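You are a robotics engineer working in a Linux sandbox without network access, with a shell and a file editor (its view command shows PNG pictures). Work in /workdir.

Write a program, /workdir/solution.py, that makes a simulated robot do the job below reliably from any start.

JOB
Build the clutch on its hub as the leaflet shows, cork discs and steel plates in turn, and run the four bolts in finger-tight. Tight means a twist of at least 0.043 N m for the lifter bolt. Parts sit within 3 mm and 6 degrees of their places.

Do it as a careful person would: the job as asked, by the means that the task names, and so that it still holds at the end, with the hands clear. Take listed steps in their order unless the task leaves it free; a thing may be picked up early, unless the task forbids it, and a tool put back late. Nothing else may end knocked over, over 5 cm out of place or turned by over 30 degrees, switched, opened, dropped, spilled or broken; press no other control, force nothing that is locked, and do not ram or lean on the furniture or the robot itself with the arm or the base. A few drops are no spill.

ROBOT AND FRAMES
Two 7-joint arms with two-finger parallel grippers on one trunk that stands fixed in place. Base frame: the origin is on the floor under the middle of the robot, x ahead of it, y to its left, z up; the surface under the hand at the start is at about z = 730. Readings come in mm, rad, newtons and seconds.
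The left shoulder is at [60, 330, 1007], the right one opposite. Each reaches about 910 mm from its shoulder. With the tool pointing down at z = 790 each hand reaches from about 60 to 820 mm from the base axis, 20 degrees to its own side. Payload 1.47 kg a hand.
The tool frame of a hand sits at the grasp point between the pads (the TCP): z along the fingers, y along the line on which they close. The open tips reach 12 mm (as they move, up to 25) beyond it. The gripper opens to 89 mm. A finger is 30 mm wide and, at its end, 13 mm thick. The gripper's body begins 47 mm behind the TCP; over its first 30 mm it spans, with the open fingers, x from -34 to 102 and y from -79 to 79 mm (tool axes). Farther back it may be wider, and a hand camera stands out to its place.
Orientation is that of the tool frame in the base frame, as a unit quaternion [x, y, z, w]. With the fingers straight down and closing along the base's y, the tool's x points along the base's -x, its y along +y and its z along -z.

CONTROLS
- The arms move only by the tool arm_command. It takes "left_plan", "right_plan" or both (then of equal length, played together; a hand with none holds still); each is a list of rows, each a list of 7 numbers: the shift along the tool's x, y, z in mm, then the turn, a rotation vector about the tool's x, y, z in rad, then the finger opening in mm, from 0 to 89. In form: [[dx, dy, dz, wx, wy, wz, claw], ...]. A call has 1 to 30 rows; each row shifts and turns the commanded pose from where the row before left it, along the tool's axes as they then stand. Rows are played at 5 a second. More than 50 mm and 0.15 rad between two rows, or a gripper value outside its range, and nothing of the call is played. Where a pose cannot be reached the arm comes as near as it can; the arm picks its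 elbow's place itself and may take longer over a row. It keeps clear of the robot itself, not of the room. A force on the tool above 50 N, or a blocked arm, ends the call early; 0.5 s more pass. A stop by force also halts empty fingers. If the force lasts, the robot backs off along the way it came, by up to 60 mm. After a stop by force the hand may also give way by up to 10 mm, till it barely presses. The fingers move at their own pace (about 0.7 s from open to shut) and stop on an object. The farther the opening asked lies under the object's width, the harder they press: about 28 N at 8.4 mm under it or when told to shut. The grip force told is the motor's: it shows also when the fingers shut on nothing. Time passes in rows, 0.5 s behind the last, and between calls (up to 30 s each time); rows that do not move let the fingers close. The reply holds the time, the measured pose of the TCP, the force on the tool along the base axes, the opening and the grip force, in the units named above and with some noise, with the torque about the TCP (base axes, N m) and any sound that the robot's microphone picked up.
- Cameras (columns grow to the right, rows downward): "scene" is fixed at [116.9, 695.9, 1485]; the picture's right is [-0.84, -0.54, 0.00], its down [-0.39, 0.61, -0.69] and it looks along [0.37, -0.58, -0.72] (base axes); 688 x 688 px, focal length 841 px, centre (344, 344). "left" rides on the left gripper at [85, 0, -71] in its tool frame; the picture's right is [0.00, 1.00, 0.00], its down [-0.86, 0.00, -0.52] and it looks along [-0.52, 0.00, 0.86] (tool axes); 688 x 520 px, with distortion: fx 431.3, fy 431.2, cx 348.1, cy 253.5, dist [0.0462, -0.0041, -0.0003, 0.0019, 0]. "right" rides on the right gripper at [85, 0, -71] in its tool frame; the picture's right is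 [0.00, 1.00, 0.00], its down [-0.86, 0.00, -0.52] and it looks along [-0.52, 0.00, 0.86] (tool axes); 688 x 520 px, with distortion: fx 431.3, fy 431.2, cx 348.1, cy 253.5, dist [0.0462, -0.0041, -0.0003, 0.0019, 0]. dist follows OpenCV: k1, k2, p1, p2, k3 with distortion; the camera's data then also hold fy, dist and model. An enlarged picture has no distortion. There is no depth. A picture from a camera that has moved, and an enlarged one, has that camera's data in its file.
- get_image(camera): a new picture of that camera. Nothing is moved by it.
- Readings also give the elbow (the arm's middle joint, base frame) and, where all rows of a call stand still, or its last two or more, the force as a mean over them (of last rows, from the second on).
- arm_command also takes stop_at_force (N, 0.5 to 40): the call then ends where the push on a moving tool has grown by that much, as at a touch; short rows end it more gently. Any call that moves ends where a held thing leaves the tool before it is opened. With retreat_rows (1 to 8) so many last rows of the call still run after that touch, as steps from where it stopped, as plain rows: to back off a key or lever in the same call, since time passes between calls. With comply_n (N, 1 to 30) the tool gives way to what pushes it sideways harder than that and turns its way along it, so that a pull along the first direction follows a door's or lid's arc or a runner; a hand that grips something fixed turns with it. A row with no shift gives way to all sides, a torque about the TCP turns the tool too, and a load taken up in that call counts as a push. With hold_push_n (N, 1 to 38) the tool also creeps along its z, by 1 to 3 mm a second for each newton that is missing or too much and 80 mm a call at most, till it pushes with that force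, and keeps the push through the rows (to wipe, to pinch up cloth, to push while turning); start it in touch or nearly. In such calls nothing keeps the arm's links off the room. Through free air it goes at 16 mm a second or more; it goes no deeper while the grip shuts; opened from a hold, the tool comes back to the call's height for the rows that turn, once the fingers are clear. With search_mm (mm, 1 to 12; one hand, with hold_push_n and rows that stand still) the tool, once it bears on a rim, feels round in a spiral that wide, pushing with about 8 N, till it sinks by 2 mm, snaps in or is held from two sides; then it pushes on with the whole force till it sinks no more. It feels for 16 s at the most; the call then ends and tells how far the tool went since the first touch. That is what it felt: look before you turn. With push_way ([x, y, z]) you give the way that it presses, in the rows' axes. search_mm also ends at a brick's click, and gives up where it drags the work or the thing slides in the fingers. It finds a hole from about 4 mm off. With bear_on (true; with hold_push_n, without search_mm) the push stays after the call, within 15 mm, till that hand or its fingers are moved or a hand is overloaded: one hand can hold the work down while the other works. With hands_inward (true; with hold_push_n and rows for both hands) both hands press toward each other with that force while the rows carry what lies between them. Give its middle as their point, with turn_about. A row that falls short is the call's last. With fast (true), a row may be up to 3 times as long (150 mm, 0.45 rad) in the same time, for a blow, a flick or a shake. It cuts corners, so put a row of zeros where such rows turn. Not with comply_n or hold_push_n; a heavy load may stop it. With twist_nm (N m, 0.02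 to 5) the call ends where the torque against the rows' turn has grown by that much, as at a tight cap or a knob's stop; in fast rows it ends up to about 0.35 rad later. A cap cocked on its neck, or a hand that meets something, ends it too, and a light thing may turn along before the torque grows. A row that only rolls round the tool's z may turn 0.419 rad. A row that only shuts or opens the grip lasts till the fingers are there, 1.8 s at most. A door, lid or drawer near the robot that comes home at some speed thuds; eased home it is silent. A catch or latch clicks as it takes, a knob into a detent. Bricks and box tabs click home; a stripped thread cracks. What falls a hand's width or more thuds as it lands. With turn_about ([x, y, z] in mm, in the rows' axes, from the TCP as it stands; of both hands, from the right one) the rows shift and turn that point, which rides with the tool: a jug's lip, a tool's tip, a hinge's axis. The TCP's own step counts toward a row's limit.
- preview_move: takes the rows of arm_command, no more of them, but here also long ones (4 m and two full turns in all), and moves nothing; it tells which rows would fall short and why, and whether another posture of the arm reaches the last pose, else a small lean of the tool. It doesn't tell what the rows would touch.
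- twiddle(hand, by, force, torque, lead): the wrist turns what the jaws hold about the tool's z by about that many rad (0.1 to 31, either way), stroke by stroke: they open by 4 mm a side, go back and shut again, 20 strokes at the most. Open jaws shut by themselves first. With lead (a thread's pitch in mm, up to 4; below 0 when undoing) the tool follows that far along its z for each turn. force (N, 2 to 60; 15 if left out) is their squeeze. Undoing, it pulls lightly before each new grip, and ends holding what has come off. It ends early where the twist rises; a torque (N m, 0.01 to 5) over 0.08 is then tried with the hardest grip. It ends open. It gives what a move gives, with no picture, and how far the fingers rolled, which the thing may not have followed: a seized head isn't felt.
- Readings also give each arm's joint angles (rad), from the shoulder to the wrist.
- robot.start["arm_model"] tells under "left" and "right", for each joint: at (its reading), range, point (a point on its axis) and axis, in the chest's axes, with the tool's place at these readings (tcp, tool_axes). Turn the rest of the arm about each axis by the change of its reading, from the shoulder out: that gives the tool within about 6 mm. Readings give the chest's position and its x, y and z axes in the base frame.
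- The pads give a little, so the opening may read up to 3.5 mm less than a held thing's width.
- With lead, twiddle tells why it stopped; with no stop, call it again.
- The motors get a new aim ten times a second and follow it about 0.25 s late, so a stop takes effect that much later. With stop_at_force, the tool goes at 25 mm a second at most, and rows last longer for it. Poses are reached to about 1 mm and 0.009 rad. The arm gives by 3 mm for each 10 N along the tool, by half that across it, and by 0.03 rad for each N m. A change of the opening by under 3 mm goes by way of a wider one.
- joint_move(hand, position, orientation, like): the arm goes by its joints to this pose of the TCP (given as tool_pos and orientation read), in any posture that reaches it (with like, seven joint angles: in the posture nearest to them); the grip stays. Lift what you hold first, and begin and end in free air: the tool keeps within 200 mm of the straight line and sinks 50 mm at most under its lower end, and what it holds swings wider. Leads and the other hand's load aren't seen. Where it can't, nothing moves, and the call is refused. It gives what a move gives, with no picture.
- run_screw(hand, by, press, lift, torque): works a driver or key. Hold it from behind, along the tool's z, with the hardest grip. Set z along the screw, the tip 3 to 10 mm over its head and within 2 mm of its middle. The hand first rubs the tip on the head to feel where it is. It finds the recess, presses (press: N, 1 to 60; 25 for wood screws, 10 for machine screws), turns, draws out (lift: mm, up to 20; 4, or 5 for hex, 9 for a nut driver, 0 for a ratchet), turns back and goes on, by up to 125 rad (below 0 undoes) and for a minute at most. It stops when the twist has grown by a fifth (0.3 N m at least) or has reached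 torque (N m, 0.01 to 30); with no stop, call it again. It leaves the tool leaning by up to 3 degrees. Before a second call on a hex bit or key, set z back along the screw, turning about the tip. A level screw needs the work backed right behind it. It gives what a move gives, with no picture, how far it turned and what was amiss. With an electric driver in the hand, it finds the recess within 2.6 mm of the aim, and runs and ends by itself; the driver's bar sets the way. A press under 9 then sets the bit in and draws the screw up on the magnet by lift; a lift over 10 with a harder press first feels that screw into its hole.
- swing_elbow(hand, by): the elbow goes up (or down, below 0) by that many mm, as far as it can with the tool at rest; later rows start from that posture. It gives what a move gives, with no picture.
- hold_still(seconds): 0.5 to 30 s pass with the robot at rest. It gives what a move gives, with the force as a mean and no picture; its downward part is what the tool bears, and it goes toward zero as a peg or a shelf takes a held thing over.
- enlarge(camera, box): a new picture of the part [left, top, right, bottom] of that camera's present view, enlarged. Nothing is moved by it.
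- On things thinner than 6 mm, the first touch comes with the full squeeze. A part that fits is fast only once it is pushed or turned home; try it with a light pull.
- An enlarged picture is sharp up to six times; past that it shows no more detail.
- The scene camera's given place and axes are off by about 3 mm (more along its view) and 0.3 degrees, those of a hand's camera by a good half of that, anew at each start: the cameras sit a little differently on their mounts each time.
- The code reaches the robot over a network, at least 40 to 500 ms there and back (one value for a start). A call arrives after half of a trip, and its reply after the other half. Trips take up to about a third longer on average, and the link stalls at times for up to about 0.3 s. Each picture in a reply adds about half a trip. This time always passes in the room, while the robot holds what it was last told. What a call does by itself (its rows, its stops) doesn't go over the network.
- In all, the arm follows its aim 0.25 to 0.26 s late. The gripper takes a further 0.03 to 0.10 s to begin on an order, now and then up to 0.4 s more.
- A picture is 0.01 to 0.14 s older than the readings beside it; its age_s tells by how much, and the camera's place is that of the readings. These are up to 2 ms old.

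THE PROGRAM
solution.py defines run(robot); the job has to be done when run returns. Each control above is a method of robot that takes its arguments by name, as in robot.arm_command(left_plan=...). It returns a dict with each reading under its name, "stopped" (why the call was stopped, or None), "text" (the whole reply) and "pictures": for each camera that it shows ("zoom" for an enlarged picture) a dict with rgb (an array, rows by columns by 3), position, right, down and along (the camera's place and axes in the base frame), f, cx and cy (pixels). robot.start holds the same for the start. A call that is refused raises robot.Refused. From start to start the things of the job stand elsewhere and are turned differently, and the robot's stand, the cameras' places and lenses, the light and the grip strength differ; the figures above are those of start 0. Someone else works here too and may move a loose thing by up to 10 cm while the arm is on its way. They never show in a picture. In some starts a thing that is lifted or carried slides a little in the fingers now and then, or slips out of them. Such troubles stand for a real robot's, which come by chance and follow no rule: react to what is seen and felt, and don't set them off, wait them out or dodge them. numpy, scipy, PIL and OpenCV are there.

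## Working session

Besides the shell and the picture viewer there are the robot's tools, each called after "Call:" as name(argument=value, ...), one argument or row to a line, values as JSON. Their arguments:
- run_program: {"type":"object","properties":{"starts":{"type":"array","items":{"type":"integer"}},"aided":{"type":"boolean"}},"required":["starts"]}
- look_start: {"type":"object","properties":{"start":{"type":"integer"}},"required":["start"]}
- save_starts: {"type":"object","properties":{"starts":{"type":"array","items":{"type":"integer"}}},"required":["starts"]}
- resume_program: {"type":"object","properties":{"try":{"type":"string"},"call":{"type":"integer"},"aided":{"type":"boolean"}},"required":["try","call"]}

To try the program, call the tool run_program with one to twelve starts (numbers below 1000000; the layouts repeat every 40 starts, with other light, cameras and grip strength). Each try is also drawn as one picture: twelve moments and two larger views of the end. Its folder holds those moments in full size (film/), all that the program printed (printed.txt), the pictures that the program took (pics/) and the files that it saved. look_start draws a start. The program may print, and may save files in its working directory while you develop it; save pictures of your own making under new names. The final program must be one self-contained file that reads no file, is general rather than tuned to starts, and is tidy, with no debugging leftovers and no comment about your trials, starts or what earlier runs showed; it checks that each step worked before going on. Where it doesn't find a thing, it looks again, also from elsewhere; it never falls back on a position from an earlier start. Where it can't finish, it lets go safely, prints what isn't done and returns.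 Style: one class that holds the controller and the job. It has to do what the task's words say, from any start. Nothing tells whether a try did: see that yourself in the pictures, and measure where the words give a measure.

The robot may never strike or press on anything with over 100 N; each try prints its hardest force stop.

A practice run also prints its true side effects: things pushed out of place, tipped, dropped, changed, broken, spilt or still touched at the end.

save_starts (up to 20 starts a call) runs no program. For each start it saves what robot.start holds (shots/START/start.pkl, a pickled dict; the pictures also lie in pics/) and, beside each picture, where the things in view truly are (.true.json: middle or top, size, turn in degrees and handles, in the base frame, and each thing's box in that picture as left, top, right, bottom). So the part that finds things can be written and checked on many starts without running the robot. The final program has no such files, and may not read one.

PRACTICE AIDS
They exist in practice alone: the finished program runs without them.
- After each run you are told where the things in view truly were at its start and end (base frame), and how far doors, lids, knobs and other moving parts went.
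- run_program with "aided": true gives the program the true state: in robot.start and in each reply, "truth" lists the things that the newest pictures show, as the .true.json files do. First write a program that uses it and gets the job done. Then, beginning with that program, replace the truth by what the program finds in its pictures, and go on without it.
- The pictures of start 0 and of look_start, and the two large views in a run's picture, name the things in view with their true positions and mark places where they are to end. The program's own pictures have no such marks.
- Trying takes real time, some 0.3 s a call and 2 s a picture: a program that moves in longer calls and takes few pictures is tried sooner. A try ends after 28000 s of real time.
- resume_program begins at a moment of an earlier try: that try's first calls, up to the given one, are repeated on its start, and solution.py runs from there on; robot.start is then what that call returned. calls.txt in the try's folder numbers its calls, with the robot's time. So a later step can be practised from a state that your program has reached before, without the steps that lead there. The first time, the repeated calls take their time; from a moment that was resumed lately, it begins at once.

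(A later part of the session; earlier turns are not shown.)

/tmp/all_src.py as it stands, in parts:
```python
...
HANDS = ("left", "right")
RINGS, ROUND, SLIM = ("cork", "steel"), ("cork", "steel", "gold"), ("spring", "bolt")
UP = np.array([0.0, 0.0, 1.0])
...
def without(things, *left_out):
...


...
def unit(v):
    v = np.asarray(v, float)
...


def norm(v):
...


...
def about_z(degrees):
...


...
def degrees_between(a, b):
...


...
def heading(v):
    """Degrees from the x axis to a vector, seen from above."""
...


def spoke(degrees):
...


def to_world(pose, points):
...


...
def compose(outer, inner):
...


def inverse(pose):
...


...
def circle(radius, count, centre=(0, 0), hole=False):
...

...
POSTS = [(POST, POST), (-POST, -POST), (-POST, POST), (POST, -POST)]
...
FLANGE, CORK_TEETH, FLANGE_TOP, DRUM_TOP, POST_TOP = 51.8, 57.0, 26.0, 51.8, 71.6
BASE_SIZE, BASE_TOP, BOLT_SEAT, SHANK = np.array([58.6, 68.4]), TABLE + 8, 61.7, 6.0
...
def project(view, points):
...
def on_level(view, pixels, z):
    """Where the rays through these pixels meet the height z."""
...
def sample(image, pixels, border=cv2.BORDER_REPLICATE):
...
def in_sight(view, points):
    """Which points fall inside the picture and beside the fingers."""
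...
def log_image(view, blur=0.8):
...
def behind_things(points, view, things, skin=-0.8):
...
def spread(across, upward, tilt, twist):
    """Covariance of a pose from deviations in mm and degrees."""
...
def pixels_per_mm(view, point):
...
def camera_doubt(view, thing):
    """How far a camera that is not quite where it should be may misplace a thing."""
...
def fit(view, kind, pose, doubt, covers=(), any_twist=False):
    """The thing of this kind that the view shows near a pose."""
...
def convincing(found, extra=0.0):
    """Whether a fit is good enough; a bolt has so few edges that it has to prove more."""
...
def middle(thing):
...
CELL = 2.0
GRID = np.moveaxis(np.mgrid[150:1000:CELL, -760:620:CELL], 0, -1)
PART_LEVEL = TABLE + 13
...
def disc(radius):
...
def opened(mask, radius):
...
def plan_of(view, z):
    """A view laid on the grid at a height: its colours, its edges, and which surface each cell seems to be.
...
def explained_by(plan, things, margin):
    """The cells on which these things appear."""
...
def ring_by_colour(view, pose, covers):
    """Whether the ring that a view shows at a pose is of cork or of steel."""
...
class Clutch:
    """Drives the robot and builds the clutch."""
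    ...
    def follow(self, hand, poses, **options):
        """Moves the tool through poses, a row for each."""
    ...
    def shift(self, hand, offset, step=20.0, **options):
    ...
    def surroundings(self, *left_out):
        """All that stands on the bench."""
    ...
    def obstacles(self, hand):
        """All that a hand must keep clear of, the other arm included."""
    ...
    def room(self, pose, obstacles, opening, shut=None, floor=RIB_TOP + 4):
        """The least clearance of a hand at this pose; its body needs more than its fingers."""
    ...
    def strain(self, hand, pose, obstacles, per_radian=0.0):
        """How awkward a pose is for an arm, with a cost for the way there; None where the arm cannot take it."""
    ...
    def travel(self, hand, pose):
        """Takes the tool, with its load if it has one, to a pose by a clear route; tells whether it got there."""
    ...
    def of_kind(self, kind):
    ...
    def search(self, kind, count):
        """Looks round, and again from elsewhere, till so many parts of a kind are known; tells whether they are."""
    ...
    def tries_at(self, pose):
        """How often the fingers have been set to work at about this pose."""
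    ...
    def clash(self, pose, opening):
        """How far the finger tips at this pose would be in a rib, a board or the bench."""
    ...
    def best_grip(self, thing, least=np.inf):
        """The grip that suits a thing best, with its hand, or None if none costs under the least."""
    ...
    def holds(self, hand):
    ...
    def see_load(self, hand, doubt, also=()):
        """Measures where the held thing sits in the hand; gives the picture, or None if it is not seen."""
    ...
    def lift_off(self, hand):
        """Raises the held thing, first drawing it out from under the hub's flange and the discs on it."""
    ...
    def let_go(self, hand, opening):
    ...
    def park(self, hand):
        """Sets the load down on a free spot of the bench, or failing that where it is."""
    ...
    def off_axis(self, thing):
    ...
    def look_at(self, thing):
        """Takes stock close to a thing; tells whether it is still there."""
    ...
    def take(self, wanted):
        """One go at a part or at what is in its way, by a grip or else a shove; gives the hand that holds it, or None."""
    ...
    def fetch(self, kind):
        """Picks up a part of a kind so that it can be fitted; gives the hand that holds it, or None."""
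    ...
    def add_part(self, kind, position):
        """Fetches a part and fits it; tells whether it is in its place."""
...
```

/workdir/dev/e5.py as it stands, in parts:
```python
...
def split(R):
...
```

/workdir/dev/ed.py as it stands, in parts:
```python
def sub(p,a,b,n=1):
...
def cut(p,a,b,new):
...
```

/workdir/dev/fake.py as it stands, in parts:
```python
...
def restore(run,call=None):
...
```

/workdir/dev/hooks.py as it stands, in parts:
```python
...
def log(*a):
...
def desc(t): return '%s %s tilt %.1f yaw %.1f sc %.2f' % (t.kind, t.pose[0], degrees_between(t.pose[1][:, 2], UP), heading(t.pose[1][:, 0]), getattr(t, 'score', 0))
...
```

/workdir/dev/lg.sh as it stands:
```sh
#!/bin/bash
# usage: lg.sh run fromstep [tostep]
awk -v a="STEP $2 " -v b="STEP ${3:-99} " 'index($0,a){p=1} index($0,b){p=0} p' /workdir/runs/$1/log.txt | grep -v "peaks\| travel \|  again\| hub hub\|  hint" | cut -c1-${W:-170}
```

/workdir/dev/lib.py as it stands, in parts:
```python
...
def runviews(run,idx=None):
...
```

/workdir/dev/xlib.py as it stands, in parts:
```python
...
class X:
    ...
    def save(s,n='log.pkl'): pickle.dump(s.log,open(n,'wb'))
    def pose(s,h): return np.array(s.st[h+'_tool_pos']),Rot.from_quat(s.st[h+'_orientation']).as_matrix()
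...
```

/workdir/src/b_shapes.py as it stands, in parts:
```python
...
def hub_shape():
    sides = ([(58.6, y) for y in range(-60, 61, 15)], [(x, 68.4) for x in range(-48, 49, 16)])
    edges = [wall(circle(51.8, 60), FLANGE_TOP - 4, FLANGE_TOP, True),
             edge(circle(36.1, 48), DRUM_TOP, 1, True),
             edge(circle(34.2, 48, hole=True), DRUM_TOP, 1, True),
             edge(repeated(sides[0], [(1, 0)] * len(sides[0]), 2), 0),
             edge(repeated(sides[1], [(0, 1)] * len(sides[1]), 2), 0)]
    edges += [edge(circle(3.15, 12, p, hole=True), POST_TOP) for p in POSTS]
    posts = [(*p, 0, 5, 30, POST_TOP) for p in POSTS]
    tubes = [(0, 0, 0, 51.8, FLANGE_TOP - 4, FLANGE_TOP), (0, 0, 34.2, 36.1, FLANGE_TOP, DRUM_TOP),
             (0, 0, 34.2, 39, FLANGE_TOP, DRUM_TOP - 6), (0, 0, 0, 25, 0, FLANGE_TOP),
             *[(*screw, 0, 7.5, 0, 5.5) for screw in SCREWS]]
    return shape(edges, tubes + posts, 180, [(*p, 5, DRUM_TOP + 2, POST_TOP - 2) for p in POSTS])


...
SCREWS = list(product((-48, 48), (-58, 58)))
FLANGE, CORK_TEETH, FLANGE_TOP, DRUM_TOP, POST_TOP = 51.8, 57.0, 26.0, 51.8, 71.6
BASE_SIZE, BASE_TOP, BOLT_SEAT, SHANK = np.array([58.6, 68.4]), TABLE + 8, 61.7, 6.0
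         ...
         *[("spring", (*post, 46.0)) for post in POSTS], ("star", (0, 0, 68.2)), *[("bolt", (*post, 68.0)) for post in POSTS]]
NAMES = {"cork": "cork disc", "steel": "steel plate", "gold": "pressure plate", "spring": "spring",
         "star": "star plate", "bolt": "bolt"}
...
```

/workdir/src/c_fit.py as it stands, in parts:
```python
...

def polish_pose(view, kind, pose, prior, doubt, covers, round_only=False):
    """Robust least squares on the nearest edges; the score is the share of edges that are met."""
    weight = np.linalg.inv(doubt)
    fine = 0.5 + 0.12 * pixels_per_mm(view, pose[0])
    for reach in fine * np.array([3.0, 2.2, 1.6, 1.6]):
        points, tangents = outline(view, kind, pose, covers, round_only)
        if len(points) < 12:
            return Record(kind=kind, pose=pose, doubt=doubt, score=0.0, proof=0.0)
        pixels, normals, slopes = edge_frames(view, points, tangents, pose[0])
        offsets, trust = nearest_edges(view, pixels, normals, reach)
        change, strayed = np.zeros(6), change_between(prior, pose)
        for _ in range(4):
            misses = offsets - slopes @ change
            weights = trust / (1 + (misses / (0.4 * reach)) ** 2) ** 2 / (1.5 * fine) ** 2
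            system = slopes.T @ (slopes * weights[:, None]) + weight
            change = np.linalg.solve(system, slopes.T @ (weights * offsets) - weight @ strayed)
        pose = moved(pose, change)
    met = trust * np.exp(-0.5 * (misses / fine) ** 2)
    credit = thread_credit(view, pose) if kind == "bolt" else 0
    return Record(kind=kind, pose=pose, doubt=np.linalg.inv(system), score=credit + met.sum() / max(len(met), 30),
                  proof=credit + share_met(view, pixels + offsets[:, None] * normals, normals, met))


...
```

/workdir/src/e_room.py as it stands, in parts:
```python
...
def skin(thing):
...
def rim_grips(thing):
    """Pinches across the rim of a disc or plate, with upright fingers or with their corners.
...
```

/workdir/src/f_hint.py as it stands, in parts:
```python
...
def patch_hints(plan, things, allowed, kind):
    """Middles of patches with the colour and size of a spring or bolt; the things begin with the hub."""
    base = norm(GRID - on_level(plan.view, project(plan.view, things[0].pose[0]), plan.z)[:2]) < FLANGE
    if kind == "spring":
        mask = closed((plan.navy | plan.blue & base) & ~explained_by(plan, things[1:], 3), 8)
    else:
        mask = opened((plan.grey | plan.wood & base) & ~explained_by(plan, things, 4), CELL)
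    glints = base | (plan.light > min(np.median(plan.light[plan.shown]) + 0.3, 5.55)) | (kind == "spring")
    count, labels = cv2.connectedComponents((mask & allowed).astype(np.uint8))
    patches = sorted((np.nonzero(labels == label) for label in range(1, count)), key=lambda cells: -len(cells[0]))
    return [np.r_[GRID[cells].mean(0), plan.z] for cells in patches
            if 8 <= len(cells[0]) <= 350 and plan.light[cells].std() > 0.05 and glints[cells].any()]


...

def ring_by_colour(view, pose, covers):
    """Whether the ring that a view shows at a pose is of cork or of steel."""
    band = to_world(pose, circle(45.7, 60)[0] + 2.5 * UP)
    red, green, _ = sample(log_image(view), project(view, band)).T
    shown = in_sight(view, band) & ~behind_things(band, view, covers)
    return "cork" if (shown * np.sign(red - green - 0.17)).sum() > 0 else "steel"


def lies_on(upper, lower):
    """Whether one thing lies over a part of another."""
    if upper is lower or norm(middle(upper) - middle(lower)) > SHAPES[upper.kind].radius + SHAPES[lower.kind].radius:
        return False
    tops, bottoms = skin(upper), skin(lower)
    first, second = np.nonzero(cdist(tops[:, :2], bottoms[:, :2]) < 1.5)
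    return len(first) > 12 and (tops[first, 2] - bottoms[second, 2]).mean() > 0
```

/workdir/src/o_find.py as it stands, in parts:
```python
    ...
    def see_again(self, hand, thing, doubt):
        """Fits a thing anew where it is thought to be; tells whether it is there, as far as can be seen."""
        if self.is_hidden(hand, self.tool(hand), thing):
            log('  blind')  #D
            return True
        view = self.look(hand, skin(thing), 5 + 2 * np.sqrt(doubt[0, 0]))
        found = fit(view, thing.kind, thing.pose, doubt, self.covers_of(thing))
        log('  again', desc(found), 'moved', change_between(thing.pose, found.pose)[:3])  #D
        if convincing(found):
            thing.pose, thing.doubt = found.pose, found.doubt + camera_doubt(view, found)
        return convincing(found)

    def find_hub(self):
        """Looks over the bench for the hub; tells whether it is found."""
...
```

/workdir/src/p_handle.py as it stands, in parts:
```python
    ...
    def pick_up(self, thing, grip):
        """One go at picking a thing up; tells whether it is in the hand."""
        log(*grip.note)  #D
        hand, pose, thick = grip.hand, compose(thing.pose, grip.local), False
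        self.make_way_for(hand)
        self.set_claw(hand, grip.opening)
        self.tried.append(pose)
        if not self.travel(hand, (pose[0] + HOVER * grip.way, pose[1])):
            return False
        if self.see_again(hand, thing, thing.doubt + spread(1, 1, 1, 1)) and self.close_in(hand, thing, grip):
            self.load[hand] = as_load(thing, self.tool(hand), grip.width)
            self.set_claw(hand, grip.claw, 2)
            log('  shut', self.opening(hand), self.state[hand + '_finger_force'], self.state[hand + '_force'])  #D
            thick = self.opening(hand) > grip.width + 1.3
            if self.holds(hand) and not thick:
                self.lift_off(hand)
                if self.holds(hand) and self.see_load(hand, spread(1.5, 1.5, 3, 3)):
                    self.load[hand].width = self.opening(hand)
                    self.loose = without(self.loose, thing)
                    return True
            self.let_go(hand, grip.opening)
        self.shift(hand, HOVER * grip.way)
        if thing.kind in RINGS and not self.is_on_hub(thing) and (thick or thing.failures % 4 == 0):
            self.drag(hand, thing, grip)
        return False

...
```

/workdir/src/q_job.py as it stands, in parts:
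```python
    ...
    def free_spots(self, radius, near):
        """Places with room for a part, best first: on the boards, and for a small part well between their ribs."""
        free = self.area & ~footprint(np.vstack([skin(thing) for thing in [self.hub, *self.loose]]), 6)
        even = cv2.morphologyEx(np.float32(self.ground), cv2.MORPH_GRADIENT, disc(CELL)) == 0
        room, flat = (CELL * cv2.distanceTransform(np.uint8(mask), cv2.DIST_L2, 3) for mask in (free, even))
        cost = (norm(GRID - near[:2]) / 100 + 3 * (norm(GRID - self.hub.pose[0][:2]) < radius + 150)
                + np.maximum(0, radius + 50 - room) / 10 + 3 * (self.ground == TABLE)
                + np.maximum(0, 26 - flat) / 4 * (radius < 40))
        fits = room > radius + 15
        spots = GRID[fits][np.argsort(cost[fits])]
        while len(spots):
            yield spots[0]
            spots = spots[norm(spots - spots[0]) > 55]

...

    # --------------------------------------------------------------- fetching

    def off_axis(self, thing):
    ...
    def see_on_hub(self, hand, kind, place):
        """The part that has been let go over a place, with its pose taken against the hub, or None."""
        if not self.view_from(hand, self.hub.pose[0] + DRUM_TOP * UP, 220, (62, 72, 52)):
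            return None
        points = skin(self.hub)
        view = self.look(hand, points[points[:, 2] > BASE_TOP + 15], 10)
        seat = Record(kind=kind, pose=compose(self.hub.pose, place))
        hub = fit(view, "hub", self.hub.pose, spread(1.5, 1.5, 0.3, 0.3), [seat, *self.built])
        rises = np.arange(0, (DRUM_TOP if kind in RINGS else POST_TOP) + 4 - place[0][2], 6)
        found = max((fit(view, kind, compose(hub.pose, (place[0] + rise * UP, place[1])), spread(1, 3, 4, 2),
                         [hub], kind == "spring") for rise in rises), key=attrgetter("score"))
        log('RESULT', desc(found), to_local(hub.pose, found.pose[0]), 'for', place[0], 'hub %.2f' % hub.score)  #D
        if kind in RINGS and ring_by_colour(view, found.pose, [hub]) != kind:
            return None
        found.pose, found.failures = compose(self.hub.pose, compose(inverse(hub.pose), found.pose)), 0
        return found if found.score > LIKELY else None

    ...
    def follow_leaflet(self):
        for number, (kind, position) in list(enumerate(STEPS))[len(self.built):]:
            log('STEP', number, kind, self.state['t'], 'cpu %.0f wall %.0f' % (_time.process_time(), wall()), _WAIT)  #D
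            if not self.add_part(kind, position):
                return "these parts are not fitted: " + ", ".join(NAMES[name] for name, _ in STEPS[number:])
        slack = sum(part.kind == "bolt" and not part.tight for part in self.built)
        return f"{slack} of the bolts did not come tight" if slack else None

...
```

View /workdir/view/a.png

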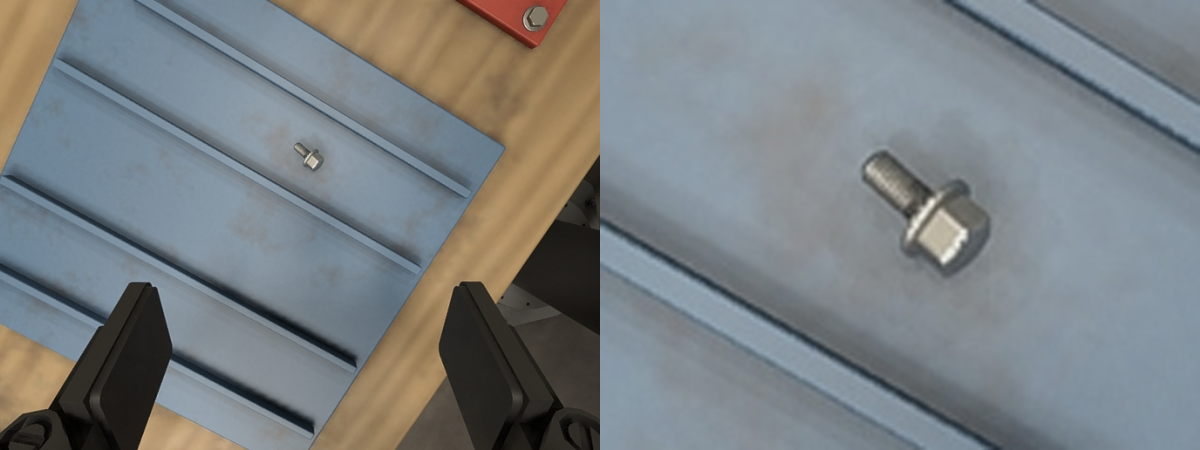

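```bash
cd /workdir/dev; cat hooks.py | head -70; timeout 500 python3 -u - <<'EOF'
from fake import *
import re,io,contextlib
rows=[]
for run in ['065_start65','065_start68','065_start70','065_start72','065_start79','065_start170','065_start189']:
    L=open(f'/workdir/runs/{run}/log.txt').read().split('\n')
    ins=[(int(m[1]),int(m[2]),np.array(m[3].split(),float),float(m[4])) for l in L if (m:=re.match(r'\[(\d+)/(\d+)\] inspect \w+ \[([^\]]*)\] ([\d.]+)',l))]
    ins=[i for i in ins if i[3]>=250][:22]
    V=runviews(run,[i[1]+1 for i in ins])
    for call,pic,pt,d in ins:
        if pic+1 not in V: continue
        c=restore(run,max(call+1,112)); v=V[pic+1]
        if c.hub is None: continue
        plan=plan_of(v,PART_LEVEL); things=[c.hub]+c.built+[t for t in c.loose if t.kind!='bolt']
        allowed=c.area&(norm(GRID-pt[:2])<.6*d)&(cv2.erode(np.uint8(plan.shown),disc(6))>0)
        mask=opened(plan.grey&~explained_by(plan,things,4),CELL)
        n,lab=cv2.connectedComponents((mask&allowed).astype(np.uint8)); med=np.median(plan.light[plan.shown])
        for k in range(1,n):
            ce=np.nonzero(lab==k)
            if 8<=len(ce[0])<=350 and plan.light[ce].std()>.05:
                p=GRID[ce].mean(0); isb=any(norm(middle(t)[:2]-p)<12 for t in c.of_kind('bolt'))
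                rows.append((isb,plan.light[ce].std(),plan.light[ce].max()>min(med+.3,5.55),plan.light[ce].max()-np.median(plan.light[ce]),plan.light[ce].max()-med,d))
R=np.array(rows,float); np.save('/tmp/gl.npy',R)
for b in (1,0):
    for g in (1,0):
        s=R[(R[:,0]==b)&(R[:,2]==g)]
        print('bolt',b,'glint',g,len(s),'std',np.percentile(s[:,1],[0,10,50,90,100]) if len(s) else '', 'max-med',np.percentile(s[:,4],[0,10,50,90,100]) if len(s) else '')
EOF
```

```text
# ---- development hooks (not part of the final program)
import zlib as _zlib, pickle as _pk, os as _os, time as _time
np.set_printoptions(precision=2, suppress=True, linewidth=200, legacy='1.25')
_LOG = open('log.txt', 'a', buffering=1) if _os.path.basename(_os.getcwd()) not in ('dev', 'workdir') else None
_N = [0, 0]
RESUME = None
LIMIT, WALL, _OVER, _WAIT, _T0 = 3600, 3900, [], {}, _os.times()[4]
def wall(): return _os.times()[4] - _T0
def log(*a):
    print('[%d/%d]' % tuple(_N), *a, file=_LOG)
def desc(t): return '%s %s tilt %.1f yaw %.1f sc %.2f' % (t.kind, t.pose[0], degrees_between(t.pose[1][:, 2], UP), heading(t.pose[1][:, 0]), getattr(t, 'score', 0))
def _hook():
    call, picture, init = Clutch.call, Clutch.picture, Clutch.__init__
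    last = [None]
    def call2(self, control, **k):
        self._q = {h: self.joints(h) for h in HANDS}
        if last[0] not in (None, 'enlarge'):
            with open('states.pk', 'ab') as f: _pk.dump((_N[0], _zlib.compress(_pk.dumps({a: b for a, b in self.__dict__.items() if a not in ('robot', 'state', 'views')}), 1)), f)
        if (self.state['t'] > LIMIT or wall() > WALL) and not _OVER:
            _OVER.append(1); log('TIME LIMIT'); raise self.robot.Refused('time limit of the trial')
        t0 = wall(); r = call(self, control, **k); _N[0] += 1; last[0] = control; _WAIT[control] = round(_WAIT.get(control, 0) + wall() - t0, 1)
        if r.get('stopped'): log(control, 'STOP', r['stopped'].split(';')[0].split('(the readings')[0][:110].replace('the force on the tool changed by as much as was asked', 'touch'))
        for key in r:
            if 'sound' in key or 'heard' in key: log('SOUND', r[key])
        if control == 'joint_move':
            q = np.array(r[k['hand'] + '_joint angles'])
            if abs(q - k['like']).max() > 0.3: log('JOINTS DIFFER', np.degrees(q).round(), 'asked', np.degrees(k['like']).round(), r[k['hand'] + '_tool_pos'], r[k['hand'] + '_elbow'])
        if control == 'twiddle' or 'search_mm' in k: log(' | '.join(l for l in r['text'].split('\n') if not l.startswith(('left', 'right', 'chest', 't:')))[:420])
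        return r
    def picture2(self, hand, box=(0, 0, *FRAME)):
        v = picture(self, hand, box); _N[1] += 1
        d = dict(png=cv2.imencode('.jpg', v.rgb[..., ::-1], [1, 97, cv2.IMWRITE_JPEG_SAMPLING_FACTOR, cv2.IMWRITE_JPEG_SAMPLING_FACTOR_444])[1], pose=v.pose, tool=v.tool, focal=v.focal, centre=v.centre, hand=hand, opening=self.opening(hand), n=tuple(_N), aim=self.aim[hand], measured=self.measured(hand), q=self.state[hand + '_joint angles'], truth=self.state.get('truth'))
        with open('views.pk', 'ab') as f: _pk.dump(d, f)
        return v
    def init2(self, robot):
        if 'arm_model' not in robot.start: robot.start['arm_model'] = _pk.load(open('/workdir/runs/007_start0/arm.pkl', 'rb'))
        extra = 'chest position' not in robot.start
        if extra: robot.start.update(robot.hold_still(seconds=.5))
        init(self, robot)
        if RESUME:
            _N[0] = RESUME[1] + extra; path = '/workdir/runs/%s/states.pk' % RESUME[0]
            if _os.path.exists(path):
                with open(path, 'rb') as f:
                    while True:
                        try: n, d = _pk.load(f)
                        except EOFError: break
                        if n <= RESUME[1]: keep = d
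                    self.__dict__.update(_pk.loads(_zlib.decompress(keep) if keep[0] == 0x78 else keep))
                for h in HANDS:
                    if norm(self.aim[h][0] - self.measured(h)[0]) > 3: self.aim[h] = self.measured(h)
    Clutch.call, Clutch.picture, Clutch.__init__ = call2, picture2, init2
_hook()
bolt 1 glint 1 84 std [0.11 0.15 0.23 0.29 0.33] max-med [0.32 0.41 0.6  0.76 0.9 ]
bolt 1 glint 0 1 std [0.14 0.14 0.14 0.14 0.14] max-med [-0.19 -0.19 -0.19 -0.19 -0.19]
bolt 0 glint 1 76 std [0.05 0.07 0.15 0.26 0.4 ] max-med [0.31 0.34 0.45 0.61 0.85]
bolt 0 glint 0 174 std [0.05 0.06 0.13 0.2  0.26] max-med [-0.45 -0.09  0.12  0.25  0.3 ]
```

```bash
cd /workdir/dev; timeout 550 python3 -u - <<'EOF'
from fake import *
import re
rows=[]
for run in sorted(os.path.basename(r) for r in glob.glob('/workdir/runs/065_*')):
    L=open(f'/workdir/runs/{run}/log.txt').read().split('\n')
    ag=[(int(m[1]),int(m[2]),m[3],np.array(m[4].split(),float),float(m[5]),float(m[6]),float(m[7])) for l in L if (m:=re.match(r'\[(\d+)/(\d+)\] +(?:again|hint cork \[[^\]]*\] proof \S+) (cork|steel) \[([^\]]*)\] tilt (\S+) yaw (\S+) sc (\S+)',l))]
    ag=[a for a in ag if a[6]>.42]
    V=runviews(run,[a[1] for a in ag])
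    for call,pic,kind,p,tilt,yaw,sc in ag:
        v=V[pic]; f=fit(v,kind,(p,about_z(yaw)),spread(.3,.3,max(.5,tilt*.7),.5)) if tilt>3 else Record(pose=(p,about_z(yaw)))
        band=to_world(f.pose,circle(45.7,60)[0]+2.5*UP); r,g,_=sample(log_image(v),project(v,band)).T; sh=in_sight(v,band)
        if sh.sum()>5: rows.append((run,pic,kind,sc,((r-g)[sh]>.17).mean(),np.median((r-g)[sh])))
for kind in RINGS:
    s=np.array([r[3:] for r in rows if r[2]==kind]); print(kind,len(s),'share',np.percentile(s[:,1],[0,1,5,50,95,99,100]),'med',np.percentile(s[:,2],[0,1,5,50,95,99,100]))
for r in rows:
    if (r[2]=='cork' and r[4]<.65) or (r[2]=='steel' and r[4]>.35): print(r[0][4:],r[1],r[2],'sc %.2f share %.2f med %.2f'%r[3:])
EOF
```

```text
cork 304 share [0.56 0.63 0.72 0.8  0.82 0.85 0.88] med [0.26 0.29 0.31 0.36 0.41 0.42 0.44]
steel 420 share [0.   0.   0.   0.   0.22 0.95 1.  ] med [-0.07 -0.07 -0.06  0.01  0.1   0.34  0.36]
start65 79 cork sc 0.74 share 0.63 med 0.33
start65 96 cork sc 0.77 share 0.63 med 0.34
start65 97 cork sc 0.76 share 0.63 med 0.31
start74 11 cork sc 0.77 share 0.60 med 0.27
start74 51 steel sc 0.50 share 0.93 med 0.34
start74 55 steel sc 0.51 share 1.00 med 0.33
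start74 75 cork sc 0.72 share 0.56 med 0.33
start74 76 cork sc 0.73 share 0.57 med 0.30
start74 132 steel sc 0.52 share 0.86 med 0.33
start74 140 steel sc 0.51 share 0.95 med 0.32
start74 141 steel sc 0.52 share 0.96 med 0.36
start74 144 steel sc 0.53 share 1.00 med 0.32
start74 145 steel sc 0.47 share 0.96 med 0.34
start74 148 steel sc 0.57 share 0.80 med 0.33
start74 149 steel sc 0.55 share 0.80 med 0.36
start74 152 steel sc 0.56 share 0.80 med 0.33
start74 153 steel sc 0.60 share 0.80 med 0.33
start74 156 steel sc 0.52 share 0.85 med 0.33
start74 157 steel sc 0.50 share 0.91 med 0.35
start74 160 steel sc 0.59 share 0.80 med 0.33
start74 161 steel sc 0.52 share 0.80 med 0.34
start74 164 steel sc 0.57 share 0.88 med 0.33
start74 165 steel sc 0.60 share 0.80 med 0.34
start74 166 steel sc 0.53 share 0.80 med 0.34
```

```bash
cd /workdir/dev; cp -r ../src ../src_bak_2330; timeout 100 python3 - <<'EOF'
from ed import *
cut('f_hint','def ring_by_colour','def lies_on','')
sub('c_fit','''def polish_pose(''','''def ring_by_colour(view, pose, covers):
    """Whether the ring that a view shows at a pose is of cork or of steel."""
    band = to_world(pose, circle(45.7, 60)[0] + 2.5 * UP)
    red, green, _ = sample(log_image(view), project(view, band)).T
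    shown = in_sight(view, band) & ~behind_things(band, view, covers)
    return "cork" if (shown * np.sign(red - green - 0.17)).sum() > 0 else "steel"


def polish_pose(''')
sub('c_fit','''    met = trust * np.exp(-0.5 * (misses / fine) ** 2)
''','''    met = trust * np.exp(-0.5 * (misses / fine) ** 2) * (kind not in RINGS or kind == ring_by_colour(view, pose, covers))
''')
sub('q_job','''        if kind in RINGS and ring_by_colour(view, found.pose, [hub]) != kind:
            return None
''','')
sub('f_hint','''    glints = base | (plan.light > min(np.median(plan.light[plan.shown]) + 0.3, 5.55)) | (kind == "spring")
''','''    close = pixels_per_mm(plan.view, on_level(plan.view, plan.view.centre, plan.z)) > 1.25
    glints = base | (plan.light > min(np.median(plan.light[plan.shown]) + 0.3, 5.55)) | (close or kind == "spring")
''')
sub('o_find','''            thing.pose, thing.doubt = found.pose, found.doubt + camera_doubt(view, found)
        return convincing(found)''','''            thing.pose, thing.doubt = found.pose, found.doubt + camera_doubt(view, found)
        else:
            thing.doubt = doubt + spread(1.5, 2, 6, 2)
        return convincing(found)''')
sub('p_handle','''if self.holds(hand) and self.see_load(hand, spread(1.5, 1.5, 3, 3)):''','''if self.holds(hand) and (self.see_load(hand, spread(1.5, 1.5, 3, 3)) or not grip.final):''')
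EOF
cat ed.py build.py; W=170 ./lg.sh 065_start187 1 4 | cut -c1-170 | grep -v "inspect\|miss\|turns"
```

```text
def sub(p,a,b,n=1):
    p=p if '/' in p else [f for f in __import__('glob').glob('/workdir/src/*.py') if f.split('/')[-1].startswith(p)][0]
    s=open(p).read(); assert a in s,(p,a); assert n==0 or s.count(a)==1,('many',a); open(p,'w').write(s.replace(a,b))
def cut(p,a,b,new):
    p=p if '/' in p else [f for f in __import__('glob').glob('/workdir/src/*.py') if f.split('/')[-1].startswith(p)][0]
    s=open(p).read(); i=s.index(a); j=s.index(b,i) if b else len(s); open(p,'w').write(s[:i]+new+s[j:])
import glob,sys,re
src=''.join(open(f).read() for f in sorted(glob.glob('/workdir/src/*.py')))
if sys.argv[1:]==['final']:
    src=''.join(l for l in src.splitlines(True) if not l.rstrip().endswith('#D'))
else:
    src+=open('/workdir/dev/hooks.py').read()
    for a in sys.argv[1:]:
        if ':' in a: src=src.replace('RESUME = None','RESUME = (%r, %s)'%tuple(a.split(':')))
        else: src+='\n\n'+open(f'/workdir/dev/{a}.py').read()
open('/workdir/solution.py','w').write(src); compile(src,'solution.py','exec'); print(len(src.splitlines()),'lines')
[120/83] STEP 1 steel 123.7 cpu 52 wall 409 {'joint_move': 31.0, 'arm_command': 14.5, 'enlarge': 120.3}
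[126/87] grip right steel cost 8.3 room -0.2 final at [ 488.97 -347.61  736.52] tilt 8 below 0.5 width 13.8 clash -1.3 z [ 0.15  0.01 -0.99]
[133/89]   close in [ 0.19 -0.47 -0.21] depth 0.7 of 0.5 aside 0.4 push 3.2
[134/89]   shut 6.0 0.1 [-2.0, -0.5, 7.4]
[142/93] grip right steel cost 7.7 room -0.0 final at [ 526.8  -338.17  742.18] tilt 8 below 0.5 width 13.8 clash -1.3 z [ 0.15  0.01 -0.99]
[156/99] grip right steel cost 8.1 room 0.3 final at [ 505.2  -345.68  739.21] tilt 9 below 0.5 width 13.8 clash -1.5 z [ 0.15 -0.   -0.99]
[162/101]   close in [ 0.25  0.24 -0.1 ] depth 0.6 of 0.5 aside 0.2 push 3.2
[163/101]   shut 6.2 0.4 [-0.6, -1.5, 6.6]
[169/103] GONE steel [ 503.33 -301.15  738.82] tilt 8.5 yaw 2.4 sc 0.75
[172/106] NEW steel [ 491.71 -310.17  735.6 ] tilt 8.1 yaw -2.7 sc 0.81
[177/110] grip left steel cost 9.5 room 2.5 final at [ 534.17 -324.46  743.55] tilt 8 below 6.0 width 11.0 clash 0.3 z [-0.11 -0.67 -0.73]
[184/112]   close in [ 0.76  0.62 -1.24] depth 7.3 of 6.0 aside 0.4 push 0.1
[185/112]   shut 10.5 15.9 [1.8, -0.3, 1.5]
[187/113]   load sc 0.77 slid [-0.63  0.1   0.44  0.2  -0.24 -0.54] opening 10.5 16.5
[187/113] carry left [626.65 -80.27 833.6 ]
[190/114]   load sc 0.78 slid [ 0.06  0.14  0.09  0.24 -0.35  0.31] opening 10.5 16.2
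[192/115]   load sc 0.78 slid [ 0.02  0.01 -0.03  0.07 -0.04  0.04] opening 10.5 16.0
[194/116]   load sc 0.78 slid [ 0.01  0.01 -0.02  0.05  0.02  0.03] opening 10.5 16.4
[199/117] RESULT steel [579.56 -74.32 768.64] tilt 0.6 yaw 0.1 sc 0.77 [-0.63  0.51 27.9 ] for [ 0.    0.   28.02] hub 0.72
[199/117] STEP 2 cork 213.0 cpu 68 wall 576 {'joint_move': 47.6, 'arm_command': 59.4, 'enlarge': 163.4}
[204/121] grip left cork cost 0.0 room 37.1 final at [697.82 192.99 747.01] tilt 0 below 4.5 width 19.7 clash -6.6 z [ 0. -0. -1.]
[210/123]   close in [-0.62 -0.27 -0.33] depth 4.8 of 4.5 aside 0.0 push -0.8
[211/123]   shut 19.8 24.5 [0.1, 0.4, 0.4]
[213/124]   load sc 0.70 slid [-0.24  0.07  0.23  0.57  0.21 -0.2 ] opening 19.8 24.8
[213/124] carry left [ 580.   -121.74  830.58]
[216/125]   load sc 0.69 slid [-0.03 -0.02 -0.01 -0.05 -0.05 -0.04] opening 19.8 24.6
[221/126] RESULT cork [580.24 -74.47 771.18] tilt 1.2 yaw -30.2 sc 0.66 [-0.55 -0.46 30.82] for [ 0.    0.   30.24] hub 0.62
[221/126] STEP 3 steel 247.5 cpu 75 wall 634 {'joint_move': 52.6, 'arm_command': 72.4, 'enlarge': 175.0}
[225/128] grip right steel cost 0.1 room 26.6 final at [ 558.92 -341.54  744.36] tilt 7 below 4.0 width 13.8 clash -1.2 z [ 0.13  0.01 -0.99]
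[230/130]   close in [-0.4   0.13  2.02] depth 1.9 of 4.0 aside 0.1 push 1.0
[233/131]   close in [-0.85  0.81 -2.59] depth 6.5 of 4.0 aside 1.4 push -0.1
[236/132]   close in [-0.39  0.5   0.51] depth 3.5 of 4.0 aside 0.5 push 1.2
[237/132]   shut 13.9 19.2 [-0.3, 0.1, -0.5]
[239/133]   load sc 0.69 slid [ 0.6  -0.48  0.05  0.2  -0.48  0.08] opening 13.9 19.4
[239/133] carry right [624.57 -75.4  830.4 ]
[242/134]   load sc 0.69 slid [-0.02 -0.07  0.06 -0.04 -0.03  0.26] opening 13.9 19.6
[247/135] RESULT steel [580.24 -75.   785.57] tilt 12.8 yaw 30.6 sc 0.73 [ 0.25 -0.4  45.85] for [ 0.    0.   32.46] hub 0.68
[247/135] MISFIT [ 0.47 13.39 12.8   0.55]
[255/136] RESULT steel [580.4  -74.75 773.28] tilt 0.3 yaw 30.0 sc 0.78 [ 0.08  0.57 34.25] for [ 0.    0.   32.46] hub 0.71
```

```bash
cd /workdir/dev; cat > x5.py <<'EOF'
def run(robot):
    c=Clutch(robot); h=[h for h in HANDS if c.load[h]][0]
    def w(tag):
        for s in (1,2,2,4,4):
            r=c.call('hold_still',seconds=s); print(tag,s,r[h+'_force'],r[h+'_torque'])
    w('load'); c.shift(h,-24*UP,4,stop_at_force=3); c.let_go(h,21); c.shift(h,15*UP); w('empty'); c.shift(h,[60,100,100]); w('far')
    print(c.state['text'][:900])
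EOF
python3 build.py x5 065_start187:239
```

```text
2216 lines
```

Call:
resume_program(
  try="065_start187",
  call=239,
)

```text
start 187: the program ran to its end; ended at 319 s after 20 calls; force stops 0; side effects: none; picture: runs/066_start187/film.png
truly, at the start (base frame, mm): cork clutch disc middle [515.0, 310.0, 739.0], turned -62.0 degrees; steel clutch plate middle [509.0, -308.0, 741.0], turned -56.0 degrees; cork clutch disc middle [590.0, 152.0, 744.0], turned -3.0 degrees; steel clutch plate middle [515.0, -318.0, 739.0], turned -61.0 degrees; cork clutch disc middle [677.0, 236.0, 744.0], turned 85.0 degrees; steel clutch plate middle [520.0, -318.0, 741.0], turned -154.0 degrees; cork clutch disc middle [728.0, 359.0, 735.0], turned 46.0 degrees; gold pressure plate middle [776.0, -336.0, 748.0], turned 152.0 degrees; blue coil spring middle [705.0, -8.0, 747.0], turned -133.0 degrees; blue coil spring middle [584.0, -132.0, 749.0], turned 140.0 degrees; blue coil spring middle [845.0, 38.0, 741.0], turned 31.0 degrees; star plate middle [520.0, 45.0, 738.0], turned -113.0 degrees; lifter bolt middle [650.0, -43.0, 741.0], turned -79.0 degrees; lifter bolt middle [474.0, -96.0, 741.0], turned 37.0 degrees; lifter bolt middle [844.0, -58.0, 741.0], turned -21.0 degrees; lifter bolt middle [472.0, -175.0, 741.0], turned 110.0 degrees
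truly, at the end (base frame, mm): cork clutch disc middle [515.0, 310.0, 739.0], turned -62.0 degrees; steel clutch plate middle [496.0, -306.0, 739.0], turned -53.0 degrees; cork clutch disc middle [580.0, -74.0, 766.0], turned 0.0 degrees; steel clutch plate middle [516.0, -318.0, 739.0], turned -60.0 degrees; cork clutch disc middle [580.0, -75.0, 769.0], turned 60.0 degrees; steel clutch plate middle [523.0, -318.0, 742.0], turned -153.0 degrees; cork clutch disc middle [728.0, 359.0, 735.0], turned 46.0 degrees; gold pressure plate middle [776.0, -336.0, 747.0], turned 152.0 degrees; blue coil spring middle [705.0, -8.0, 747.0], turned -133.0 degrees; blue coil spring middle [584.0, -132.0, 749.0], turned 140.0 degrees; blue coil spring middle [845.0, 38.0, 741.0], turned 31.0 degrees; star plate middle [520.0, 45.0, 738.0], turned -113.0 degrees; lifter bolt middle [650.0, -43.0, 741.0], turned -79.0 degrees; lifter bolt middle [474.0, -96.0, 741.0], turned 37.0 degrees; lifter bolt middle [844.0, -58.0, 741.0], turned -21.0 degrees; lifter bolt middle [472.0, -175.0, 741.0], turned 110.0 degrees
load 1 [-0.2, -0.4, -0.1] [-0.01, 0.01, 0.01]
load 2 [0.2, 0.1, -0.4] [0.02, 0.0, 0.01]
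load 2 [1.2, 0.0, -0.2] [0.01, 0.01, 0.01]
load 4 [-0.5, -0.8, 0.4] [0.01, 0.02, 0.05]
load 4 [-0.3, 0.5, -0.9] [0.0, -0.01, 0.02]
empty 1 [0.8, -0.4, 0.5] [0.0, -0.03, -0.02]
empty 2 [0.3, -0.4, -0.3] [0.02, 0.0, -0.01]
empty 2 [-0.3, 0.2, 0.2] [0.02, 0.01, 0.01]
empty 4 [-1.0, -0.7, 1.1] [-0.03, 0.0, 0.01]
empty 4 [-0.6, 1.0, 0.2] [0.0, -0.02, 0.0]
far 1 [-0.9, -0.9, -0.1] [-0.03, 0.01, 0.0]
far 2 [-0.8, -0.1, 0.0] [0.0, 0.03, -0.02]
far 2 [-0.2, 0.3, 0.1] [-0.01, 0.02, 0.0]
far 4 [-0.2, 0.1, -0.3] [-0.01, -0.01, 0.01]
far 4 [-1.7, 0.6, 0.8] [0.04, 0.0, 0.01]
t: 318.6
left_tool_pos: [550.6, 469.4, 1249.2]
left_orientation: [0.924, 0.0, 0.383, 0.002]
left_force: [-0.4, 0.3, 0.7]
left_mean force: [0.03, -0.01, -0.1]
left_torque: [0.02, -0.02, 0.01]
left_opening: 88.6
left_finger_force: 0.2
left_joint angles: [-0.332, -0.363, -0.03, 1.934, 0.33, 0.848, -0.487]
left_elbow: [5.9, 311.7, 1302.2]
right_tool_pos: [615.7, -241.0, 887.9]
right_orientation: [0.875, 0.478, 0.071, 0.043]
right_force: [-1.7, 0.6, 0.8]
right_mean force: [0.02, 0.1, 0.08]
right_torque: [0.04, 0.0, 0.01]
right_opening: 20.6
right_finger_force: 0.1
right_joint angles: [0.147, 0.283, 0.024, 1.965, -0.068, 0.731, -0.78]
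right_elbow: [191.4, -308.9, 1272.2]
chest position: [-0.2, 0.5, 1007.2]
chest axes: [[1.0, 0.0, 0.0], [0.0, 1.0, 0.0], [0.0, 0.0, 1.0]]
```

```bash
cd /workdir/dev; cat x8.py x7.py cl.sh; timeout 100 python3 - <<'EOF'
from ed import *
sub('b_shapes','''(0, 0, 34.2, 39, FLANGE_TOP, DRUM_TOP - 6), (0, 0, 0, 25, 0, FLANGE_TOP),''','''(0, 0, 34.2, 39, FLANGE_TOP, DRUM_TOP - 6), (0, 0, 0, COLUMN, 0, FLANGE_TOP),''')
sub('b_shapes','''FLANGE, CORK_TEETH, FLANGE_TOP, DRUM_TOP, POST_TOP = 51.8, 57.0, 26.0, 51.8, 71.6''','''COLUMN, FLANGE, CORK_TEETH = 25.0, 51.8, 57.0
FLANGE_TOP, DRUM_TOP, POST_TOP = 26.0, 51.8, 71.6''')
open('/workdir/src/e_room.py','a').write('''

def rake_paths(thing, hub):
    """Paths for a level cork disc: down beside the hub, in under the flange, round the column past a thing, and out."""
    bearing, inside, outside = heading(middle(thing) - hub.pose[0]), COLUMN + CORK_TEETH + 2.5, 2 * CORK_TEETH + 4
    stops = [(outside, -62, 50), (outside, -62, 8.5), *((inside, angle, 8.5) for angle in range(-62, 23, 6)),
             (outside, 18, 8.5), (outside, 18, 50)]
    return [np.array([hub.pose[0] + radius * spoke(bearing + sense * angle) + z * UP for radius, angle, z in stops])
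            for sense in (1, -1)]
''')
sub('q_job','radius + 150)','radius + 180)')
sub('q_job','''    # --------------------------------------------------------------- fetching
''','''    def raking(self, hand, held, path, obstacles):
        """The least strain with which a hand takes a disc along a path, and its poses for that."""
        choices = [(np.inf, None)]
        for yaw in range(0, 360, 30):
            poses = [compose((point, about_z(yaw)), inverse(held)) for point in path]
            checked = (*poses[:2], *poses[2:-2:2], *poses[-2:])
            if all(self.room(pose, obstacles, 20) > 4 and self.clash(pose, 20) < 0 for pose in checked):
                strains = [self.strain(hand, pose, obstacles) for pose in checked]
                choices += [(max(strains) + 2 * self.tries_at(poses[0]), poses)] if None not in strains else []
        return min(choices, key=itemgetter(0))

    def best_rake(self, thing, disc):
        """The path along which a disc best rakes a thing out, with the parts that are to be moved first, or None."""
        held, fixed = inverse(next(rim_grips(disc)).local), self.surroundings(*self.loose)
        tall = [other for other in without(self.loose, disc) if self.off_axis(other) > CORK_TEETH + 12
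                and skin(other)[:, 2].max() > BASE_TOP + 5 and other.failures < 4]
        least, best = np.inf, None
        for path in rake_paths(thing, self.hub):
            blockers = [other for other in tall if cdist(path[:, :2], skin(other)[:, :2]).min() < CORK_TEETH + 8]
            cost = (min(self.raking(hand, held, path, fixed)[0] for hand in HANDS) + len(blockers)
                    + 2 * max(0, -unit(path[-3] - path[-4])[0]))
            log('  rake from %.0f cost %.1f' % (heading(path[0] - self.hub.pose[0]), cost), [(o.kind, (middle(o) - self.hub.pose[0]).round()[:2].tolist()) for o in blockers])  #D
            if cost < least:
                least, best = cost, Record(path=path, blockers=blockers)
        return best

    def rake(self, hand, path):
        """Takes the disc in a hand along a path under the flange, and out again from wherever it is stopped."""
        poses = self.raking(hand, self.load[hand].held, path, self.obstacles(hand))[1]
        if poses is None or not self.travel(hand, poses[0]):
            self.setbacks.append((hand, "cork"))
            log('NO RAKE', hand, poses is None)  #D
            return
        self.tried.append(poses[0])
        if not self.follow(hand, poses[1:-1], stop_at_force=6) and self.aim[hand][0][2] < poses[1][0][2] + 3:
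            offset = (to_world(self.aim[hand], self.load[hand].held[0]) - self.hub.pose[0]) * [1, 1, 0]
            log('  rake stopped at', heading(offset), norm(offset), self.state[hand + '_force'])  #D
            self.shift(hand, unit(offset) * norm((path[-1] - self.hub.pose[0])[:2]) - offset, 5, stop_at_force=10)
        self.shift(hand, 45 * UP, 6)
        if self.holds(hand):
            self.see_load(hand, spread(2, 1.5, 3, 4))

    def rake_out(self):
        """Frees the small parts under the flange that no grip reaches, with the teeth of the last cork disc."""
        for kind in SLIM:
            self.search(kind, len(POSTS))
        for _ in range(12):
            stuck = [thing for thing in self.loose if thing.kind in SLIM and self.off_axis(thing) < CORK_TEETH + 12
                     and not self.best_grip(thing)]
            if not stuck or not self.search("cork", 1):
                return
            thing = min(stuck, key=attrgetter("failures"))
            log('RAKE', desc(thing), 'rel', middle(thing) - self.hub.pose[0])  #D
            plan = self.best_rake(thing, self.of_kind("cork")[0])
            if plan is None:
                return
            hand = self.take(min(plan.blockers, key=self.effort)) if plan.blockers else self.fetch("cork")
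            if hand and not plan.blockers:
                self.rake(hand, plan.path)
            if hand:
                self.park(hand)
            if not plan.blockers and not self.look_at(thing):
                self.search(thing.kind, len(POSTS))

    # --------------------------------------------------------------- fetching
''')
sub('q_job','''            if not self.add_part(kind, position):
''','''            if number == LAST_CORK:
                self.rake_out()
            if not self.add_part(kind, position):
''')
sub('b_shapes','''NAMES = {''','''LAST_CORK = 6
NAMES = {''')
sub('p_handle','''                self.lift_off(hand)
''','''                self.lift_off(hand)
                if thing.kind in RINGS: log('WEIGHT', thing.kind, self.call('hold_still', seconds=8)[hand + '_mean force'])  #D
''')
EOF
timeout 280 python3 -u - <<'EOF'
from fake import *
for run in ('065_start73','065_start78'):
    L=open(f'/workdir/runs/{run}/log.txt').read(); import re
    call=int(re.search(r'\[(\d+)/\d+\] STEP 6',L)[1]); c=restore(run,call)
    for t in c.loose:
        if t.kind in SLIM and c.off_axis(t)<69:
            t0=time.time(); g=c.best_grip(t); t1=time.time(); print(run,desc(t),middle(t)-c.hub.pose[0],bool(g),'%.1f'%(t1-t0))
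            if not g and c.of_kind('cork'):
                p=c.best_rake(t,c.of_kind('cork')[0]); print('%.1f s'%(time.time()-t1))
                for path in rake_paths(t,c.hub): print([round(c.raking(h,inverse(next(rim_grips(c.of_kind('cork')[0])).local),path,c.surroundings(*c.loose))[0],1) for h in HANDS])
EOF
```

```text
def _clear(self):
    log('CLEAR', self.state['t'])
    known = dict.fromkeys(SLIM, len(POSTS))
    for _ in range(10):
        if self.state['t'] > 900 or wall() > 900: break
        for kind in SLIM:
            self.search(kind, known[kind])
            known[kind] = min(known[kind], len(self.of_kind(kind)))
        close = [t for t in self.loose if t.kind in SLIM and (self.off_axis(t) < 66 or t.kind == 'bolt' and not stands(t, 10) or t.pose[1][2, 2] < -0.8 and t.kind == 'bolt') and t.failures < 8 and not hasattr(t, 'done')]
        if not close: break
        hand = self.take(min(close, key=self.effort))
        if hand:
            final = self.load[hand].final
            self.park(hand)
            if final: self.loose[-1].done = True
    log('END', self.state['t'], [(t.kind, round(float(self.off_axis(t))), round(float(degrees_between(t.pose[1][:, 2], UP)))) for t in self.loose if t.kind in SLIM])
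    return 'test'
Clutch.follow_leaflet = _clear
del STEPS[3:]
#!/bin/bash
# usage: cl.sh run  -> the clearing stage of a log
awk '/ CLEAR /{p=1} /STEP 0 |CLEARED/{p=0} p' /workdir/runs/$1/log.txt | grep -v "peaks\| travel \|  again\| hub hub\|  hint\|carry\|inspect" | cut -c1-${W:-170}
065_start73 bolt [323.1  -63.67 739.17] tilt 0.5 yaw 14.5 sc 0.69 [-6.85 61.21 11.37] True 0.9
065_start73 spring [ 301.18 -150.56  739.35] tilt 0.4 yaw 149.9 sc 0.83 [-28.83 -25.68  12.35] False 0.8
065_start73 spring [ 357.11 -148.91  740.42] tilt 1.5 yaw 149.8 sc 0.79 [ 27.   -23.7   13.42] False 0.8
065_start78 bolt [393.09 -51.08 729.44] tilt 0.6 yaw -28.5 sc 0.56 [ 62.93 -26.17   1.64] True 0.6
065_start78 bolt [284.26 -33.69 740.09] tilt 1.5 yaw -12.5 sc 0.89 [-45.67  -9.08  12.29] False 0.7
  rake from 129 cost 2.0 [('spring', [-50.0, -96.0]), ('bolt', [-96.0, 27.0])]
  rake from -107 cost 2.0 [('spring', [-50.0, -96.0]), ('bolt', [-96.0, 27.0])]
1.2 s
[np.float64(0.0), inf]
[np.float64(0.0), inf]
```

```bash
cd /workdir/dev; cat > x9.py <<'EOF'
WALL = 1300
def _clear(self):
    log('CLEAR', self.state['t'])
    self.rake_out()
    log('END', self.state['t'], [(t.kind, round(float(self.off_axis(t))), round(float(degrees_between(t.pose[1][:, 2], UP)))) for t in self.loose if t.kind in SLIM])
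    hand = self.fetch('steel')
    return 'test'
Clutch.follow_leaflet = _clear
EOF
python3 build.py x9
```

```text
2295 lines
```

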